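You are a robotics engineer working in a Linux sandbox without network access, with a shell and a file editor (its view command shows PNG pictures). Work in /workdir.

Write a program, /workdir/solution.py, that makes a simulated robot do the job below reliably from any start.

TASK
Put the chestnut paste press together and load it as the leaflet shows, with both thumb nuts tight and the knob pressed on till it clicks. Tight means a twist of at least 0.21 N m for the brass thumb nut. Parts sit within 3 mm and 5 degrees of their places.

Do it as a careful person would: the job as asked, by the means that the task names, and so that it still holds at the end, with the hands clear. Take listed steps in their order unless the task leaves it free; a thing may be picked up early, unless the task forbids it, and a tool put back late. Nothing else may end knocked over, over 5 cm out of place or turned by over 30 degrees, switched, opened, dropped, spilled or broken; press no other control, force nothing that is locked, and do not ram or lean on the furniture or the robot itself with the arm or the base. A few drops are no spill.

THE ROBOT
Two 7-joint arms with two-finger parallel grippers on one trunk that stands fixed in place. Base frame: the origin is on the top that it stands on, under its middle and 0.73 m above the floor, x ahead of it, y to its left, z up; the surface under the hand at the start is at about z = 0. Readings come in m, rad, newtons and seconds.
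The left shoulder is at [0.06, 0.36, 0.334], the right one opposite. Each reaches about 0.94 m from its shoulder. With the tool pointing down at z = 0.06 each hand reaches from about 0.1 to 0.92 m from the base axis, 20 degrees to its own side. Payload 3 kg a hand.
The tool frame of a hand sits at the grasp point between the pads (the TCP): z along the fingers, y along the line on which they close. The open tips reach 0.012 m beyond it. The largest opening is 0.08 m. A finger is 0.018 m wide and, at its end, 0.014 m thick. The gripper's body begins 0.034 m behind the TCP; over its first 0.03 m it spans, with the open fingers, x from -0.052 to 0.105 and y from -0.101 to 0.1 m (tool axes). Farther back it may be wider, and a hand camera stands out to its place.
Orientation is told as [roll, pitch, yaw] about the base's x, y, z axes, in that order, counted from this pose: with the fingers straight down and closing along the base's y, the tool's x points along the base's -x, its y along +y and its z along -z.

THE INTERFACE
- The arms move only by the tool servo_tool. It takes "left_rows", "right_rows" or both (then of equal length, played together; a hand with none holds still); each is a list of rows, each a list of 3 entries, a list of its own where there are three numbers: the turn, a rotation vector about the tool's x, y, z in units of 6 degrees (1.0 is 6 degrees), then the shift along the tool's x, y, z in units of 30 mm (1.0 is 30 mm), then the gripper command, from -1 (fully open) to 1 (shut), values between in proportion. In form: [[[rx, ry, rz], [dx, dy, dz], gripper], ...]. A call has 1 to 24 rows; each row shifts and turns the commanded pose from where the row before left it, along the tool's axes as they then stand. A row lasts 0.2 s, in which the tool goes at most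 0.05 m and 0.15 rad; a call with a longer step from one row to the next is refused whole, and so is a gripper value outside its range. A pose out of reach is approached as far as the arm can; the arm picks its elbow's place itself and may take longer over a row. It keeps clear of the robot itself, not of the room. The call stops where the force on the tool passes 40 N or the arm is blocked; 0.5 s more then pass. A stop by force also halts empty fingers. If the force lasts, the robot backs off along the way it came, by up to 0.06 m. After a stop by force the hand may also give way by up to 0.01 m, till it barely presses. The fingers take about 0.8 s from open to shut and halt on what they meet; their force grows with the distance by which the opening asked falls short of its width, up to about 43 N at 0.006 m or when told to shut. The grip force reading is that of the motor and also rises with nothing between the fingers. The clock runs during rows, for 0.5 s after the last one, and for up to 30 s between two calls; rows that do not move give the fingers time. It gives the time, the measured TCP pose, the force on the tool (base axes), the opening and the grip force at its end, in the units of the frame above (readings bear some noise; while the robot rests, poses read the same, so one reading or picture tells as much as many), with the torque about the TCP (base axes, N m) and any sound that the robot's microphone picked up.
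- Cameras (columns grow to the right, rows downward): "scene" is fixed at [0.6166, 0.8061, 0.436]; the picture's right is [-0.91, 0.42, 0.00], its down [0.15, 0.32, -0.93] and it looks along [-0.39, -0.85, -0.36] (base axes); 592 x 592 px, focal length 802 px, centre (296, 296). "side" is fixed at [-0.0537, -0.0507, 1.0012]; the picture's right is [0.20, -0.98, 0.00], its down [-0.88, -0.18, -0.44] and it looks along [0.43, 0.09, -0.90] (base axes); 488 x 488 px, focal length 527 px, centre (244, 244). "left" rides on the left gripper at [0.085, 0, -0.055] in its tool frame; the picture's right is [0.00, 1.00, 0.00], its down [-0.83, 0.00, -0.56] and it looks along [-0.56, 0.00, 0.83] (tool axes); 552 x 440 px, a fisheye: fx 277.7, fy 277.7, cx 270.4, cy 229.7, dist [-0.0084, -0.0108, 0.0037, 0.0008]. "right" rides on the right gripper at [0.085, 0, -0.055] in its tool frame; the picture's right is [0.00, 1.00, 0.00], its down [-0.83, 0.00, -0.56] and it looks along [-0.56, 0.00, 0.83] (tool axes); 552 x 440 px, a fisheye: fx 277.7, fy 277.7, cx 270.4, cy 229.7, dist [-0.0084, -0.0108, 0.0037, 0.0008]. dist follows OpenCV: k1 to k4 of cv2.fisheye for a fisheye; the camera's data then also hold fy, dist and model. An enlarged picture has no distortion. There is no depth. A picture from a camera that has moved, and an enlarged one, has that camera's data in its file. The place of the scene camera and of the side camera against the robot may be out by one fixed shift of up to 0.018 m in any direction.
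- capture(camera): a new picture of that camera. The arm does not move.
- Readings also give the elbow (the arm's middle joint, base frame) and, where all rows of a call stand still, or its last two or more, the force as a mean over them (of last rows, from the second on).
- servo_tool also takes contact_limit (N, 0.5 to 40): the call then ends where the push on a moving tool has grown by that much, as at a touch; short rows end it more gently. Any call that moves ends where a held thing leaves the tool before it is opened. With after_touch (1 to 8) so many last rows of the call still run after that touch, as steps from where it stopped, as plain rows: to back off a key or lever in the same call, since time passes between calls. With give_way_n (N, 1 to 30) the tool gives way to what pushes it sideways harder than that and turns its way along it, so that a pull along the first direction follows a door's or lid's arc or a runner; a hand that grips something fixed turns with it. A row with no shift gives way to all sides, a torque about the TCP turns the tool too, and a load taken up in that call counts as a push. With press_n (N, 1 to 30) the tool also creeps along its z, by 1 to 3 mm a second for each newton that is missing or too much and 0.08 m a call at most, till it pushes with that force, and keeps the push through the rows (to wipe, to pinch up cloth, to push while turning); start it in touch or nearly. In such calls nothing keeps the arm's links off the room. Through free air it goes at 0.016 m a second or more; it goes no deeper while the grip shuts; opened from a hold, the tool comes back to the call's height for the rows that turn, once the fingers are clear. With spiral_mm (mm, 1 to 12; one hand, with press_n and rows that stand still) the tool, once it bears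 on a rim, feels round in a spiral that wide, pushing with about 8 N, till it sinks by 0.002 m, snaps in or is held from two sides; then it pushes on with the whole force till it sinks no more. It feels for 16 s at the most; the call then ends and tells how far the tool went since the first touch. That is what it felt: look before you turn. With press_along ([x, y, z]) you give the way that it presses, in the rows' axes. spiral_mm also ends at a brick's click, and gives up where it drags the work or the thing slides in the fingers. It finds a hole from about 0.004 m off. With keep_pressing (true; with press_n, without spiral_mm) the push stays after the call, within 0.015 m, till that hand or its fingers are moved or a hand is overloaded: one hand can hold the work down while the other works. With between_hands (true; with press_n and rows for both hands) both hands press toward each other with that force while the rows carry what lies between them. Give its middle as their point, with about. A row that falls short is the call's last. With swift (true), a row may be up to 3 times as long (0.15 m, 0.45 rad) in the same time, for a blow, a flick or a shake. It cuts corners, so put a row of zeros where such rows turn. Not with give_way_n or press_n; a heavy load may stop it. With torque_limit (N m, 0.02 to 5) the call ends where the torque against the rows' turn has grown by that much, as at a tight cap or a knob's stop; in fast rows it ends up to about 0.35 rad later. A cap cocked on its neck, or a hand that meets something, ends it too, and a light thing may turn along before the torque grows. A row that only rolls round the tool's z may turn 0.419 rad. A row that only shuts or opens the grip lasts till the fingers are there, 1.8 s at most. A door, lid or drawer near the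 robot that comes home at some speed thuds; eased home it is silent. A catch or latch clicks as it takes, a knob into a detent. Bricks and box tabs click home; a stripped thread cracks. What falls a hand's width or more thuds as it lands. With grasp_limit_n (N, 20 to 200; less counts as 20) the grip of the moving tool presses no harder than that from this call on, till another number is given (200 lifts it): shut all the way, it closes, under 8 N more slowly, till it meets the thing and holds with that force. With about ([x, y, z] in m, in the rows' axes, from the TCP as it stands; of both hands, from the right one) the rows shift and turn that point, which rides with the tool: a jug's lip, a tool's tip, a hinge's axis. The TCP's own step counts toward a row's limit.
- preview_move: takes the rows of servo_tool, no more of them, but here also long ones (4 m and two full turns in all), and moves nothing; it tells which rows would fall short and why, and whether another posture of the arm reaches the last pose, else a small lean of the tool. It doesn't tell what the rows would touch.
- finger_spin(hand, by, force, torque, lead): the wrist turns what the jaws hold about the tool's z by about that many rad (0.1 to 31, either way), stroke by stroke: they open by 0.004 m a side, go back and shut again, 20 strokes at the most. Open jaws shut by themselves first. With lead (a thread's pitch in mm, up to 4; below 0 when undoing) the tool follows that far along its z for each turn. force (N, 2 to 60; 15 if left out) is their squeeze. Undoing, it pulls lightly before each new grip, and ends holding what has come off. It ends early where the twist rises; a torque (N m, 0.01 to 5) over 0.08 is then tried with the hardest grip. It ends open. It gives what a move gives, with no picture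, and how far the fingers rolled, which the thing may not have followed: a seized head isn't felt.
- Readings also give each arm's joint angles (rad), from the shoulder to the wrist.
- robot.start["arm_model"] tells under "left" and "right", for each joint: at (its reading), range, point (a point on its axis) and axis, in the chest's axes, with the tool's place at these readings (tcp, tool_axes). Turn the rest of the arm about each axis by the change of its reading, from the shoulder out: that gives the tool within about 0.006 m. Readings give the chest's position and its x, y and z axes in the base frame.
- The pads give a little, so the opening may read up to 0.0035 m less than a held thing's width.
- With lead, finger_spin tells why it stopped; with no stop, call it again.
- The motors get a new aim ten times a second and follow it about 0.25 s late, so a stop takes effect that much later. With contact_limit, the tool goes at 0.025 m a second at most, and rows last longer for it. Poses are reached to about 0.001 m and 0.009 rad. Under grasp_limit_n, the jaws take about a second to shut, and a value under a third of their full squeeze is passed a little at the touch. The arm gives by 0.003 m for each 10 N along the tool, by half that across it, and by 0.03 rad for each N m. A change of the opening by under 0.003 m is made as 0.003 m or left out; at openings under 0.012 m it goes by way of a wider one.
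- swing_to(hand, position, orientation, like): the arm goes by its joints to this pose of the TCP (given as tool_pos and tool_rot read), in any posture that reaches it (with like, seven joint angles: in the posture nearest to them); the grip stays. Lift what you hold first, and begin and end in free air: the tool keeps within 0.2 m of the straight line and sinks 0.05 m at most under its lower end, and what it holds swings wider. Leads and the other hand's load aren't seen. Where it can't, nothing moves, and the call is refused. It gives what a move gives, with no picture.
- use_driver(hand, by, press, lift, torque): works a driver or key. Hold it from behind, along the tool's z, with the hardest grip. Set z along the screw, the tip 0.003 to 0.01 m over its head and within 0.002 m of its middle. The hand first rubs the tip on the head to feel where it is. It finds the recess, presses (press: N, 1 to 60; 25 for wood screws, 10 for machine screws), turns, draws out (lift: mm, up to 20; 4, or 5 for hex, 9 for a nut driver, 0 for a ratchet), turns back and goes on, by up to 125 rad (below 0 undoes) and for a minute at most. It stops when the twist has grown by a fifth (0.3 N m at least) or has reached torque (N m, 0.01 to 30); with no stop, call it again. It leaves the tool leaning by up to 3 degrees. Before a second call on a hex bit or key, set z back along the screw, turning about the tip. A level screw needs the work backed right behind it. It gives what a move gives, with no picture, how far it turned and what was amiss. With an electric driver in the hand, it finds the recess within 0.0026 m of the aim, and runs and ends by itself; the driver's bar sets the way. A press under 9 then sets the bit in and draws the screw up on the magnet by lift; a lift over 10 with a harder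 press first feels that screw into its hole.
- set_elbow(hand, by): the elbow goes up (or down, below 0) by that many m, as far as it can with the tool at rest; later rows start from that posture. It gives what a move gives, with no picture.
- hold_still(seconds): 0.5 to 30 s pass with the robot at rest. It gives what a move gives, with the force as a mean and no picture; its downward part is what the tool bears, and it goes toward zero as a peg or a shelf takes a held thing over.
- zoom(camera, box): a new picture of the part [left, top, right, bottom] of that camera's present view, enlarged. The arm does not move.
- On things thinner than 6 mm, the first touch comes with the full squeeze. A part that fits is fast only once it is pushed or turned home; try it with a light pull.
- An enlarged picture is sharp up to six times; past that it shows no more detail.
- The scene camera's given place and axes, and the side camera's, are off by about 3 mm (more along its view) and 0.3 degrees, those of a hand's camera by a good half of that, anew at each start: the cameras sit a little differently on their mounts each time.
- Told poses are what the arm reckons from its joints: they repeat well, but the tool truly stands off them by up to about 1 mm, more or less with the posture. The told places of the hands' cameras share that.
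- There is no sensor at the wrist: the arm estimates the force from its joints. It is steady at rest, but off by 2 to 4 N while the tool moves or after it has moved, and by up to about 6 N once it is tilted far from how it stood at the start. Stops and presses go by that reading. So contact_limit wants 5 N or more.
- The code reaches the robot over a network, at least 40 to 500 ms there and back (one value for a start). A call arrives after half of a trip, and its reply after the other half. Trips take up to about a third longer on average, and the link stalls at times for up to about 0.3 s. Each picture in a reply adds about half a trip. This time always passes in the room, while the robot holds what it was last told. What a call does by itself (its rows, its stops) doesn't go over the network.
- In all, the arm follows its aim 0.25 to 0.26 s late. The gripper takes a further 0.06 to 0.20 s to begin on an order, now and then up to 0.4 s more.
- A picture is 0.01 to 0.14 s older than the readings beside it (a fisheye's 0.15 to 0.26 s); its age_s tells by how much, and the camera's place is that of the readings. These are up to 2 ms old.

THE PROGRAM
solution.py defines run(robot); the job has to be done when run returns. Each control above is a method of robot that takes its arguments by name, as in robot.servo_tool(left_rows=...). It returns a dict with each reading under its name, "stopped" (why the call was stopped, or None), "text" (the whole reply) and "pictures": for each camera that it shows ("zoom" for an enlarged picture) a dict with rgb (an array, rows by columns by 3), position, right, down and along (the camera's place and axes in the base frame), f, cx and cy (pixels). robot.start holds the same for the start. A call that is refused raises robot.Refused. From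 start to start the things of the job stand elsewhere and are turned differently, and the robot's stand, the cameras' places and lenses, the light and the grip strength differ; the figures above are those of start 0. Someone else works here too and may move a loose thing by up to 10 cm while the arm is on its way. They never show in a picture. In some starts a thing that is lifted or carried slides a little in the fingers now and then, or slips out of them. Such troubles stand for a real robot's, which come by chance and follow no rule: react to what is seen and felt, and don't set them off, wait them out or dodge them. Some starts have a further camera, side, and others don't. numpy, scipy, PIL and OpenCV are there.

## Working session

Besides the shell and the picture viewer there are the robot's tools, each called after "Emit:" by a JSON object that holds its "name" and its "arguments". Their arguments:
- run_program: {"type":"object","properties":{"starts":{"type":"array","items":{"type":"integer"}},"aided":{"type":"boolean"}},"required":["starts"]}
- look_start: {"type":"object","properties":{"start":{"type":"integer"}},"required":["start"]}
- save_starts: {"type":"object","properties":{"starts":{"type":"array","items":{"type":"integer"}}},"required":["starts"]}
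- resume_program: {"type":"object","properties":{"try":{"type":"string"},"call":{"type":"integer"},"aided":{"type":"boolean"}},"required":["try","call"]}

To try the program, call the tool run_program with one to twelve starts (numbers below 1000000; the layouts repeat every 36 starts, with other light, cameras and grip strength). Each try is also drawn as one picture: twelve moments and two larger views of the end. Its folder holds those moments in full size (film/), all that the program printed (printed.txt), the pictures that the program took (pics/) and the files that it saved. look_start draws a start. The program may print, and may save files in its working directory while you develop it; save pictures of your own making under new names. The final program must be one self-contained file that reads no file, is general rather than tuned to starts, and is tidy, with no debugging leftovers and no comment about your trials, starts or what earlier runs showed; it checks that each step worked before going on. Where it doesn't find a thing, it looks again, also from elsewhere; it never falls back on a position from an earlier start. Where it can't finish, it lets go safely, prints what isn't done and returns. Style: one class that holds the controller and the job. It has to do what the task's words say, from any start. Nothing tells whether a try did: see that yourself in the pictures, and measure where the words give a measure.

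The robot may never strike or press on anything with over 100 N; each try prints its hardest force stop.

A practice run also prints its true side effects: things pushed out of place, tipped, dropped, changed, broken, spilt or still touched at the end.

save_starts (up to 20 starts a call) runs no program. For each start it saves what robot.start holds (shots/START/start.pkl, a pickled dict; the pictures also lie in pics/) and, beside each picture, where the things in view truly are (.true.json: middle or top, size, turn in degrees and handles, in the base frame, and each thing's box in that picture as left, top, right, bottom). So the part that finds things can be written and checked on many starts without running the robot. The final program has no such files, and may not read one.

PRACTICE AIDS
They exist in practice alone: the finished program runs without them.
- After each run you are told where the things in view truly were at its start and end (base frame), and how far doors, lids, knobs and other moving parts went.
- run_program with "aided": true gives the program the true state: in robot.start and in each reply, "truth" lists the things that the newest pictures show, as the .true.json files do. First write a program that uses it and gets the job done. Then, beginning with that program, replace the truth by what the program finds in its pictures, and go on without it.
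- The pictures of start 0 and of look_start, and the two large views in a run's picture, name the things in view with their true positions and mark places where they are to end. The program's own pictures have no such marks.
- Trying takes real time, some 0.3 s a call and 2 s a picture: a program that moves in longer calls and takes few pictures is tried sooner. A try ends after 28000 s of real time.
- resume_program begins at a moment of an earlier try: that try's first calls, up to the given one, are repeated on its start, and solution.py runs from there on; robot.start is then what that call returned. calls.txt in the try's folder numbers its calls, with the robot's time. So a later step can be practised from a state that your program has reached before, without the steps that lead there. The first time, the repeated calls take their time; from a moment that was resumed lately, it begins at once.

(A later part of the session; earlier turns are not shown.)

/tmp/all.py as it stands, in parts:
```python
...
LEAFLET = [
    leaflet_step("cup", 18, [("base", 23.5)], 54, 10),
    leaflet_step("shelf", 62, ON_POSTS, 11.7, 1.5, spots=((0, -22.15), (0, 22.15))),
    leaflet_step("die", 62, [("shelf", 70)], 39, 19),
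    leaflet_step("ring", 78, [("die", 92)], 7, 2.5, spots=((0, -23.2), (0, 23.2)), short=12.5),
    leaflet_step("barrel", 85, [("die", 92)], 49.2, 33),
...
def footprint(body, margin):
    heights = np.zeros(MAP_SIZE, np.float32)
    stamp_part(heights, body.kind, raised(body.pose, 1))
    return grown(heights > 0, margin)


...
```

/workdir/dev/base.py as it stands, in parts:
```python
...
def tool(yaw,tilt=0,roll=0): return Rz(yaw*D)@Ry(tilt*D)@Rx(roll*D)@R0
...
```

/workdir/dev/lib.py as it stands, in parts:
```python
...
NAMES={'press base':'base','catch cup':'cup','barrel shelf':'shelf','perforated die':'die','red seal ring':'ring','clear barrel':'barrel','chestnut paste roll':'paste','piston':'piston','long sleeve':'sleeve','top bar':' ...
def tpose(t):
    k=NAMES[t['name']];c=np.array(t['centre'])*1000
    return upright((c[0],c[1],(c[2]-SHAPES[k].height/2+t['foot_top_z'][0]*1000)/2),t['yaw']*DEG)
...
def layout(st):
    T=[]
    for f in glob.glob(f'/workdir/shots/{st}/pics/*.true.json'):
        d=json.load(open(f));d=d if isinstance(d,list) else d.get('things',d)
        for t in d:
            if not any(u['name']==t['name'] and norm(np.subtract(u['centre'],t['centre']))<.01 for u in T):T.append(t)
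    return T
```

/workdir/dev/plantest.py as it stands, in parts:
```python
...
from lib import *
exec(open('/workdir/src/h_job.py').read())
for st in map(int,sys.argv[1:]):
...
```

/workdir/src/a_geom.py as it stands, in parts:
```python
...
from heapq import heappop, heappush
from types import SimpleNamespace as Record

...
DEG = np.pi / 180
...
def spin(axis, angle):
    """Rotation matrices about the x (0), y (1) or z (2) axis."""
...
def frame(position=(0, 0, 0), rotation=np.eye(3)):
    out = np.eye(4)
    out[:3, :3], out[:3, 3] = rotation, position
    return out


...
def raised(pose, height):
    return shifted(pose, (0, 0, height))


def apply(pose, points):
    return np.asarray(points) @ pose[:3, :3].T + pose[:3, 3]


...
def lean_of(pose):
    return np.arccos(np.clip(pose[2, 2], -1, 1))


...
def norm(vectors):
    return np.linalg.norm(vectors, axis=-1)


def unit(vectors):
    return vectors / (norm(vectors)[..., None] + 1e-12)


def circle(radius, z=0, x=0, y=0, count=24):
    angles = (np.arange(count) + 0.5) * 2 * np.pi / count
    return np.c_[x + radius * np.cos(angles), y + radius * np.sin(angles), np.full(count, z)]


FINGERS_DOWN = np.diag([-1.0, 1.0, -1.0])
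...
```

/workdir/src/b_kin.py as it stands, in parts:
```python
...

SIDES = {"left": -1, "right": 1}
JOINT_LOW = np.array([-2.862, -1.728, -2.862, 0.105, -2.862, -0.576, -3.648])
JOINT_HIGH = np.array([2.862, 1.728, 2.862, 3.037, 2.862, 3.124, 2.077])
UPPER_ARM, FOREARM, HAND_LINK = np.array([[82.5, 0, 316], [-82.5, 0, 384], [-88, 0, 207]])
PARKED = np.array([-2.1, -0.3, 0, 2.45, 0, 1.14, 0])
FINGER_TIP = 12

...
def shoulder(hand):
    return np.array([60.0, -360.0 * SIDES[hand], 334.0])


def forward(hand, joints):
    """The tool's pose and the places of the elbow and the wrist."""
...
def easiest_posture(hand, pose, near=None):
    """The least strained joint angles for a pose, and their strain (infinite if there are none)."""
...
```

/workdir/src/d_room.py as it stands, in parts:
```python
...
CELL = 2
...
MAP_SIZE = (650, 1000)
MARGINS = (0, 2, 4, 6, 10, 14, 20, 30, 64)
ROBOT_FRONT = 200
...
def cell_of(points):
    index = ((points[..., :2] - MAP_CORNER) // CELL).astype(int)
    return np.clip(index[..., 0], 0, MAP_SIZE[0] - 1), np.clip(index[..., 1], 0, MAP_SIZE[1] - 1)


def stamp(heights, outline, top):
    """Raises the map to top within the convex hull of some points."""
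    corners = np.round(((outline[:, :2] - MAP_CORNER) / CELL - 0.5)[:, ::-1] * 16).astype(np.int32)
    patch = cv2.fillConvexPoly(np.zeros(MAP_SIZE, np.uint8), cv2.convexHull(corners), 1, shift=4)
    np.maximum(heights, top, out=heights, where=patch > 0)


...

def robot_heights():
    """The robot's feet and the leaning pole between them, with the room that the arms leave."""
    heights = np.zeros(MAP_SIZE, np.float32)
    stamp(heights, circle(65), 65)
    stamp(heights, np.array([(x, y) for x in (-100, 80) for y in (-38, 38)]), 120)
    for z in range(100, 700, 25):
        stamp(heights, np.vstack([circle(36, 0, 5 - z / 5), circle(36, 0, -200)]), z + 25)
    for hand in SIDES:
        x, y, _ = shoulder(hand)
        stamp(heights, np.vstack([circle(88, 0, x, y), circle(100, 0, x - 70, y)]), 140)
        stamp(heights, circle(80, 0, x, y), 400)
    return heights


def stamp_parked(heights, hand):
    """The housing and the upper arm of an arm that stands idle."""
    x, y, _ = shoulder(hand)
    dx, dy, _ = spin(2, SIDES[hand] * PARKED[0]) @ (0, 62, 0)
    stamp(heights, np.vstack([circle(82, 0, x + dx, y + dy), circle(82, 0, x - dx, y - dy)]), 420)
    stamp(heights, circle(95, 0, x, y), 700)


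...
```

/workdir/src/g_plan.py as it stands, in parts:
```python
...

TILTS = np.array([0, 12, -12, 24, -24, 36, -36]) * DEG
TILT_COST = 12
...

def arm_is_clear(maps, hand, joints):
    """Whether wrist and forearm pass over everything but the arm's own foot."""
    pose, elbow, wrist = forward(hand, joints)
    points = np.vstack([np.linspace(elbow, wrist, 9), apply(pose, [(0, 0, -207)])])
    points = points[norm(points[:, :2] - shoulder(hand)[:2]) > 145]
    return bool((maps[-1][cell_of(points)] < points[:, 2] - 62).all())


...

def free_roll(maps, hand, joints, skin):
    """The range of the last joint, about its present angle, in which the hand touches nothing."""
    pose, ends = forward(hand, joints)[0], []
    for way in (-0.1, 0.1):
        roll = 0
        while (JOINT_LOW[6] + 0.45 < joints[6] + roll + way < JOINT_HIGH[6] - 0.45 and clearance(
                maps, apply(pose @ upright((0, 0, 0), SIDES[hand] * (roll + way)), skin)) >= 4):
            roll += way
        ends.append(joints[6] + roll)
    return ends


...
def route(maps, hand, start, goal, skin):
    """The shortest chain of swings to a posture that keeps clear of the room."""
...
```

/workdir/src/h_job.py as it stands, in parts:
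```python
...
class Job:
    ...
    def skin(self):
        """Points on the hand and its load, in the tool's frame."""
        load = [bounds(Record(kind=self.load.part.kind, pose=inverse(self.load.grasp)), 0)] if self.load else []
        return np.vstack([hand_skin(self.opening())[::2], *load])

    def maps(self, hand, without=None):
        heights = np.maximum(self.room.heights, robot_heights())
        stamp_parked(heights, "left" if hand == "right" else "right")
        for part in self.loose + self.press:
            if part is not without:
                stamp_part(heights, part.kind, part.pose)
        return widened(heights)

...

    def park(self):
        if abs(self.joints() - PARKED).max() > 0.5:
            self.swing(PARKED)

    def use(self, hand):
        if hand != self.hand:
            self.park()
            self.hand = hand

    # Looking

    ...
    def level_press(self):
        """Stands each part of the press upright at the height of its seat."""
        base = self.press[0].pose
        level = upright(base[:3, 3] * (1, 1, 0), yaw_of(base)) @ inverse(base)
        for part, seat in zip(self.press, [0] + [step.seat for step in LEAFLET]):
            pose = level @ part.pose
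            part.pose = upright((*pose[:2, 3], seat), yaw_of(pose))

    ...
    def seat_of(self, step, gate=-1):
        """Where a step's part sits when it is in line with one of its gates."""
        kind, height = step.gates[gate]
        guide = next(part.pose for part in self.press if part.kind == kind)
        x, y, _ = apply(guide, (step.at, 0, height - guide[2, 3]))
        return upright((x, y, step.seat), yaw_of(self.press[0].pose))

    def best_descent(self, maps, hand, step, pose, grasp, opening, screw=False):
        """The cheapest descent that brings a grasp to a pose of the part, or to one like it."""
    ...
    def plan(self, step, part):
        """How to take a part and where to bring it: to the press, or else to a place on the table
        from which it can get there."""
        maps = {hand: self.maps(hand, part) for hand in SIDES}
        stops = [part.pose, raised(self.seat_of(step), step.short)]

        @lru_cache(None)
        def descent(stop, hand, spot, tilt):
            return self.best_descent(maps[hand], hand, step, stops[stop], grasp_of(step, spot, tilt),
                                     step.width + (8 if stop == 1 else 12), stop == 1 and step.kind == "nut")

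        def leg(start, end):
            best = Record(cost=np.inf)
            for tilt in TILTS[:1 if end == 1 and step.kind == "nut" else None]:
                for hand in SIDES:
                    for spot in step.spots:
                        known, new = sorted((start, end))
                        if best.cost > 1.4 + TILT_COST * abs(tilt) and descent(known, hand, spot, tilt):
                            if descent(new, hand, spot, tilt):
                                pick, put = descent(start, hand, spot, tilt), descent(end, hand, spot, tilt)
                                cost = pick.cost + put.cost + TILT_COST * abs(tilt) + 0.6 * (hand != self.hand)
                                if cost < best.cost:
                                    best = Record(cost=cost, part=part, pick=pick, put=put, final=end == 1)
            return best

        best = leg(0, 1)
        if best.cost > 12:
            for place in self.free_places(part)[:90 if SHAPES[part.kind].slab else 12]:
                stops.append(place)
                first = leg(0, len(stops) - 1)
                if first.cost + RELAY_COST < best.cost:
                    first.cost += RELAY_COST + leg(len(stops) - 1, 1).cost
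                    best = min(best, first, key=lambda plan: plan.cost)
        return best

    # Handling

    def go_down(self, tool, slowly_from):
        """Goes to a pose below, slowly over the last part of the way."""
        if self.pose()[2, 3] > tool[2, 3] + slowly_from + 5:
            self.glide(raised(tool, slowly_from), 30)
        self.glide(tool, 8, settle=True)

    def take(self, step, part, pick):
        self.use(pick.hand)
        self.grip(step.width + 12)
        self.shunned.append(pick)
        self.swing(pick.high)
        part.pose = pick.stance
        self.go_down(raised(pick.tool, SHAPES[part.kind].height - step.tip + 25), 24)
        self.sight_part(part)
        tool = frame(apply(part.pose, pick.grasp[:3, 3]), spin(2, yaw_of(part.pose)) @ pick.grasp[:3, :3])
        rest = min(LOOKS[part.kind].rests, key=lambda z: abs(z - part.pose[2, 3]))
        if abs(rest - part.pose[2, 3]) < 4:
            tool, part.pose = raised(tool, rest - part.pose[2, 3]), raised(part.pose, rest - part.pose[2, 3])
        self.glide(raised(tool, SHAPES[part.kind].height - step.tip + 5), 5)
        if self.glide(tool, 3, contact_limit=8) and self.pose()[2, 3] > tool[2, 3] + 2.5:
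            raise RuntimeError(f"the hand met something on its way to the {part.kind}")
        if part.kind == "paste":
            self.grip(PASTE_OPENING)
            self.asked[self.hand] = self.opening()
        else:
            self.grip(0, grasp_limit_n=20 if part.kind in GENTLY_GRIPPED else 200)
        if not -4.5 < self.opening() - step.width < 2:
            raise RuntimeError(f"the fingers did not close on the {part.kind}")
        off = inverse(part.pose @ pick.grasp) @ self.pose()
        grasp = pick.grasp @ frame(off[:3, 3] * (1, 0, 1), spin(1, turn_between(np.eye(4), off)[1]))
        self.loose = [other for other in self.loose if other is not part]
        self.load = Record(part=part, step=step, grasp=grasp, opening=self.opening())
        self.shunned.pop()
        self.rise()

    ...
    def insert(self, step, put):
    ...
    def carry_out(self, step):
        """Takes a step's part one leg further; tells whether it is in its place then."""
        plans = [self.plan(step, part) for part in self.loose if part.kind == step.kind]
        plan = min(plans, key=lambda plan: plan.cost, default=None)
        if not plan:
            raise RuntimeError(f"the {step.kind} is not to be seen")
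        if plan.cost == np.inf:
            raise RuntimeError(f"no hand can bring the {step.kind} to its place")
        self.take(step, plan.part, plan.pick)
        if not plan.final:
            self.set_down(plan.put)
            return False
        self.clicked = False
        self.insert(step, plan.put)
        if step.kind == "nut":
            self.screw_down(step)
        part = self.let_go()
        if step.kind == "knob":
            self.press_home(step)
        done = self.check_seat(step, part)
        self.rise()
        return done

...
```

```bash
cd /workdir && python3 - <<'E'
def sub(f,a,b):
    s=open(f).read();assert s.count(a)==1,(f,a,s.count(a));open(f,'w').write(s.replace(a,b))
sub('src/b_kin.py','''PARKED = np.array([-2.1, -0.3, 0, 2.45, 0, 1.14, 0])
''','''PARKED = np.array([-1.5, -0.3, 0, 2.45, 0, 1.14, 0])
POLE = np.array([(-15, 0, 100), (-135, 0, 700)])
''')
sub('src/b_kin.py','''SIDES = {"left": -1, "right": 1}
''','''SIDES = {"left": -1, "right": 1}
OTHER = {"left": "right", "right": "left"}
''')
s=open('src/d_room.py').read()
s=s[:s.index('def robot_heights')]+'''@lru_cache(None)
def robot_heights():
    """The robot's feet and the leaning pole between them, with the room that they are to be left."""
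    heights = np.zeros(MAP_SIZE, np.float32)
    stamp(heights, circle(62), 62)
    stamp(heights, np.array([(x, y) for x in (-100, 73) for y in (-33, 33)]), 115)
    for x, _, z in np.linspace(*POLE, 25):
        stamp(heights, np.vstack([circle(34, 0, x), circle(34, 0, -200)]), z + 25)
    for hand in SIDES:
        x, y, _ = shoulder(hand)
        stamp(heights, np.vstack([circle(90, 0, x, y), circle(100, 0, x - 70, y)]), 140)
        stamp(heights, circle(90, 0, x, y), 400)
    return heights


def stamp_idle_arm(heights, hand, angle):
    """The shoulder housing and the upper arm of an arm that waits with its first joint at an angle."""
    x, y, _ = shoulder(hand)
    dx, dy, _ = spin(2, SIDES[hand] * angle) @ (0, 62, 0)
    stamp(heights, np.vstack([circle(82, 0, x + dx, y + dy), circle(82, 0, x - dx, y - dy)]), 420)
    stamp(heights, circle(90, 0, x, y), 700)


def widened(heights, margin):
    return cv2.dilate(heights, cv2.getStructuringElement(cv2.MORPH_ELLIPSE, (2 * (margin // CELL) + 1,) * 2))


def maps_of(heights):
    """The map grown sideways: by each of the margins for the hand, and by the forearm's radius."""
    hand = [np.maximum(heights, robot_heights())]
    for more in np.diff(MARGINS):
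        hand.append(widened(hand[-1], more))
    return Record(hand=np.array(hand), arm=widened(widened(heights, 24), 24))


def clearance(maps, points):
    """The widest of the margins that the points keep from everything; -1 if they touch."""
    i, j = cell_of(points)
    kept = int((maps.hand[:, i, j] < points[:, 2]).all(1).sum())
    return MARGINS[kept - 1] if kept else -1
'''
s=s.replace('(0, 2, 4, 6, 10, 14, 20, 30, 64)','(0, 2, 4, 6, 10, 14, 20, 30)')
open('src/d_room.py','w').write(s)
s=open('src/g_plan.py').read()
a=s.index('def arm_is_clear');b=s.index('def free_roll')
s=s[:a]+'''def waiting_angle(hand, poses):
    """The angle at which an arm waits so that its shoulder housing is out of the way of some poses."""
    x, y = min((pose[:2, 3] - shoulder(hand)[:2] for pose in poses), key=norm)
    away = np.arctan2(SIDES[hand] * y, x) - np.pi
    return PARKED[0] if np.hypot(x, y) > 340 else round(float(np.clip(away, -2.8, -1.3)), 1)


def arm_room(maps, hand, joints):
    """How much room forearm and wrist leave to the pole; none if they touch it or anything else."""
    pose, elbow, wrist = forward(hand, joints)
    points = np.vstack([np.linspace(elbow, wrist, 9), apply(pose, [(0, 0, -207)])])
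    if (maps.arm[cell_of(points)] > points[:, 2] - 62).any():
        return 0
    from_pole = norm(np.cross(points - POLE[0], unit(POLE[1] - POLE[0])))
    return max((from_pole - np.r_[np.full(8, 94), 84, 84]).min(), 0)


def descent_to(maps, hand, tool, skin, crest):
    """The postures in which an arm goes straight down to a pose from the height crest, and their
    cost; None if it can't."""
    room = clearance(maps, apply(tool, skin))
    if room < 2:
        return None
    line, worst = [None], 0
    for rise in np.linspace(0, max(crest - tool[2, 3], 30), 4):
        joints, strain = easiest_posture(hand, raised(tool, rise), line[-1])
        spare = joints is not None and arm_room(maps, hand, joints)
        if not spare:
            return None
        line.append(joints)
        worst = max(worst, strain + 6 * np.exp(-spare / 12))
    return Record(hand=hand, tool=tool, low=line[1], high=line[-1], cost=worst + 20 / room)


'''+s[b:]
s=s.replace('arm_is_clear(maps','arm_room(maps').replace('36, -36]','36, -36, 48]')
open('src/g_plan.py','w').write(s)
f='src/h_job.py'
sub(f,'''    def maps(self, hand, without=None):
        heights = np.maximum(self.room.heights, robot_heights())
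        stamp_parked(heights, "left" if hand == "right" else "right")
''','''    def maps(self, hand, angle=None, without=None):
        """What one hand has to keep clear of, with the other arm waiting at an angle."""
        heights = self.room.heights.copy()
        stamp_idle_arm(heights, OTHER[hand], angle or self.joints(OTHER[hand])[0])
''')
sub(f,'return widened(heights)','return maps_of(heights)')
sub(f,'''    def park(self):
        if abs(self.joints() - PARKED).max() > 0.5:
            self.swing(PARKED)

    def use(self, hand):
        if hand != self.hand:
            self.park()
            self.hand = hand
''','''    def use(self, hand, angle=PARKED[0]):
        """Makes one hand the working one; the other arm goes to wait at an angle."""
        self.hand, waiting = OTHER[hand], np.r_[angle, PARKED[1:]]
        if abs((self.joints() - waiting) / (1, 3, 3, 3, 3, 3, 3)).max() > 0.15:
            self.swing(waiting)
        self.hand = hand
''')
sub(f,'''        maps = {hand: self.maps(hand, part) for hand in SIDES}
        stops''','''        maps = lru_cache(None)(lambda hand, angle: self.maps(hand, angle, part))
        stops''')
sub(f,'''        def descent(stop, hand, spot, tilt):
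            return self.best_descent(maps[hand], hand,''','''        def descent(stop, hand, angle, spot, tilt):
            return self.best_descent(maps(hand, angle), hand,''')
s=open(f).read();a=s.index('        def leg(start, end):');b=s.index('        best = leg(0, 1)')
s=s[:a]+'''        def leg(start, end):
            best = Record(cost=np.inf)
            tilts = TILTS[:1] if end == 1 and step.kind == "nut" else TILTS
            for tilt, hand, spot in product(tilts, SIDES, step.spots):
                angle = waiting_angle(OTHER[hand], [stops[stop] for stop in (start, end) if stop < 2])
                cost = TILT_COST * abs(tilt) + 0.6 * (hand != self.hand)
                ways = {}
                for stop in sorted((start, end)):
                    ways[stop] = cost < best.cost - 0.6 and descent(stop, hand, angle, spot, tilt)
                    cost += ways[stop].cost if ways[stop] else np.inf
                if cost < best.cost:
                    best = Record(cost=cost, part=part, angle=angle, pick=ways[start], put=ways[end], final=end == 1)
            return best

'''+s[b:]
open(f,'w').write(s)
sub(f,'''    def take(self, step, part, pick):
        self.use(pick.hand)
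''','''    def take(self, step, part, pick):
''')
sub(f,'''        self.take(step, plan.part, plan.pick)''','''        self.use(plan.pick.hand, plan.angle)
        self.take(step, plan.part, plan.pick)''')
sub(f,'''        self.park()


def run''','''        self.use(OTHER[self.hand])


def run''')
sub('src/a_geom.py','from types import','from itertools import product\nfrom types import')
E
cat > dev/plantest2.py <<'E'
# offline: true layouts -> plan all steps and routes
import sys;sys.path.insert(0,'/workdir/dev')
from lib import *
exec(open('/workdir/src/h_job.py').read())
class Fake(Job):
    def __init__(s,st):
        T=layout(st);s.doubted=[];s.shunned=[];s.hand='left';s.load=None;s.to_do=list(LEAFLET);s.Q={h:PARKED for h in SIDES};s.r=''
        B=[Record(kind=NAMES[t['name']],pose=tpose(t)) for t in T if t['name'] in NAMES];s.press=[b for b in B if b.kind=='base'];s.loose=[b for b in B if b.kind!='base'];s.level_press()
        H=np.zeros(MAP_SIZE,np.float32);stamp(H,np.array([(x,y) for x in(710,990) for y in(-990,990)]),2000)
        L=[t for t in T if t['name']=='press leaflet'];c=np.array(L[0]['centre'])*1000 if L else np.array([590,s.press[0].pose[1,3]+30,0])
        for k in range(0,170,5):stamp(H,np.array([(x,c[1]+y) for x in(c[0]-96+k-8,900) for y in(-215,215)]),min(8+k*1.65,280))
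        bare=H==0
        for b in B:
            if b.kind in('shelf','bar','sleeve'):bare&=~footprint(b,25)
        s.room=Record(heights=H,bare=bare)
    def joints(s,h=None):return s.Q[h or s.hand]
    def opening(s,h=None):return s.w
    def swing(s,q):
        try:s.r+=str(len(route(s.maps(s.hand),s.hand,s.joints(),q,s.skin())))
        except RuntimeError:s.r+='X'
        s.Q[s.hand]=q
if __name__=='__main__':
  for st in map(int,sys.argv[1:]):
    s=Fake(st);t0=time.time();print(st,end=': ')
    for step in LEAFLET:
        for k in range(3):
            p=min((s.plan(step,part) for part in s.loose if part.kind==step.kind),key=lambda p:p.cost)
            if p.cost==np.inf:print(step.kind,'NONE',end=', ');part=next(q for q in s.loose if q.kind==step.kind);s.loose=[q for q in s.loose if q is not part];break
            h=p.pick.hand;part=p.part;s.r='';s.w=step.width+12;s.load=None;s.use(h,p.angle);s.swing(p.pick.high);s.loose=[q for q in s.loose if q is not part]
            s.load=Record(part=part,grasp=p.put.grasp);s.swing(p.put.high);s.load=None
            if p.cost>7 or 'X' in s.r:print(f"{step.kind} {h[0]}{lean_of(p.pick.tool@frame(rotation=FINGERS_DOWN))/DEG:.0f} {p.pick.cost:.0f}+{p.put.cost:.0f}{'' if p.final else 'R'} [{s.r}]",end=', ')
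            if p.final:break
            part.pose=p.put.stance;s.loose.append(part)
        part.pose=s.seat_of(step);s.press.append(part);s.to_do.pop(0)
    print('%.0fs'%(time.time()-t0),flush=True)
E
time dev/par.sh plantest2.py "0 1 2 3 4 5 6 7 8 9" "10 11 12 13 14 15 16 17 18 19"
```

```text
0: shelf r0 1+6 [331], 23s
1: shelf r0 1+5 [331], 24s
2: ring l0 1+5 [221], 18s
3: shelf l36 2+1R [221], shelf r0 1+6 [321], sleeve l24 1+5 [221], sleeve l12 1+5 [11], bar l24 2+3 [11], bush l12 1+4 [111], 26s
4: shelf r0 1+5 [221], die r48 1+3 [111], nut NONE, 24s
5: cup l12 2+1R [131], shelf r0 2+11 [221], piston r36 2+1 [211], 28s
6: shelf l36 3+1R [311], die l0 1+1R [331], sleeve l0 2+1R [321], sleeve l12 1+5 [321], bar l12 3+3 [11], nut r0 1+8 [11], 46s
7: ring r0 1+5 [221], sleeve r12 2+3 [111], 22s
8: cup r0 3+3 [22], die l0 1+1R [331], barrel l12 1+4 [331], sleeve l0 2+5 [221], bar l24 2+2 [11], nut r0 5+2 [111], 28s
9: ring l12 2+3 [231], sleeve l0 1+6 [221], bar l12 2+3 [11], 18s
10: shelf r0 2+10 [111], sleeve r24 2+3 [111], bar l12 3+2 [11], bush NONE, nut r0 5+2 [321], 29s
11: cup NONE, shelf l24 3+1R [11], shelf r0 1+6 [321], die l48 2+5 [321], ring r0 1+6 [221], barrel r12 8+5 [22], sleeve l12 1+5 [321], sleeve l48 1+6 [11], bar l12 1+5 [11], bush r24 4+3 [132], nut l0 1+7 [321], nut NONE, 48s
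12: shelf r0 2+5 [111], ring r12 2+3 [11], sleeve r12 1+3 [231], bar l24 2+2 [11], 20s
13: shelf l36 4+1R [212], ring NONE, sleeve r12 2+4 [11], sleeve l12 1+5 [321], bar l12 3+4 [11], 22s
14: cup l0 6+3 [21], shelf l0 3+10 [111], piston l24 2+1 [111], sleeve l12 2+3 [321], nut r0 4+3 [221], nut l24 4+3R [231], 30s
15: shelf r0 1+10 [331], ring l12 3+4 [331], 21s
16: cup r24 3+1R [21], bar l12 3+2 [11], 27s
17: die r48 4+2 [111], paste NONE, piston r48 5+1 [11], 22s
18: cup r0 3+3 [22], shelf l12 4+1R [311], sleeve l0 1+1R [311], nut r0 1+2 [1X1], 39s
19: cup r24 10+1R [121], nut l12 1+1R [11], 30s
real	4m49.304s
user	9m0.662s
sys	0m3.827s
```

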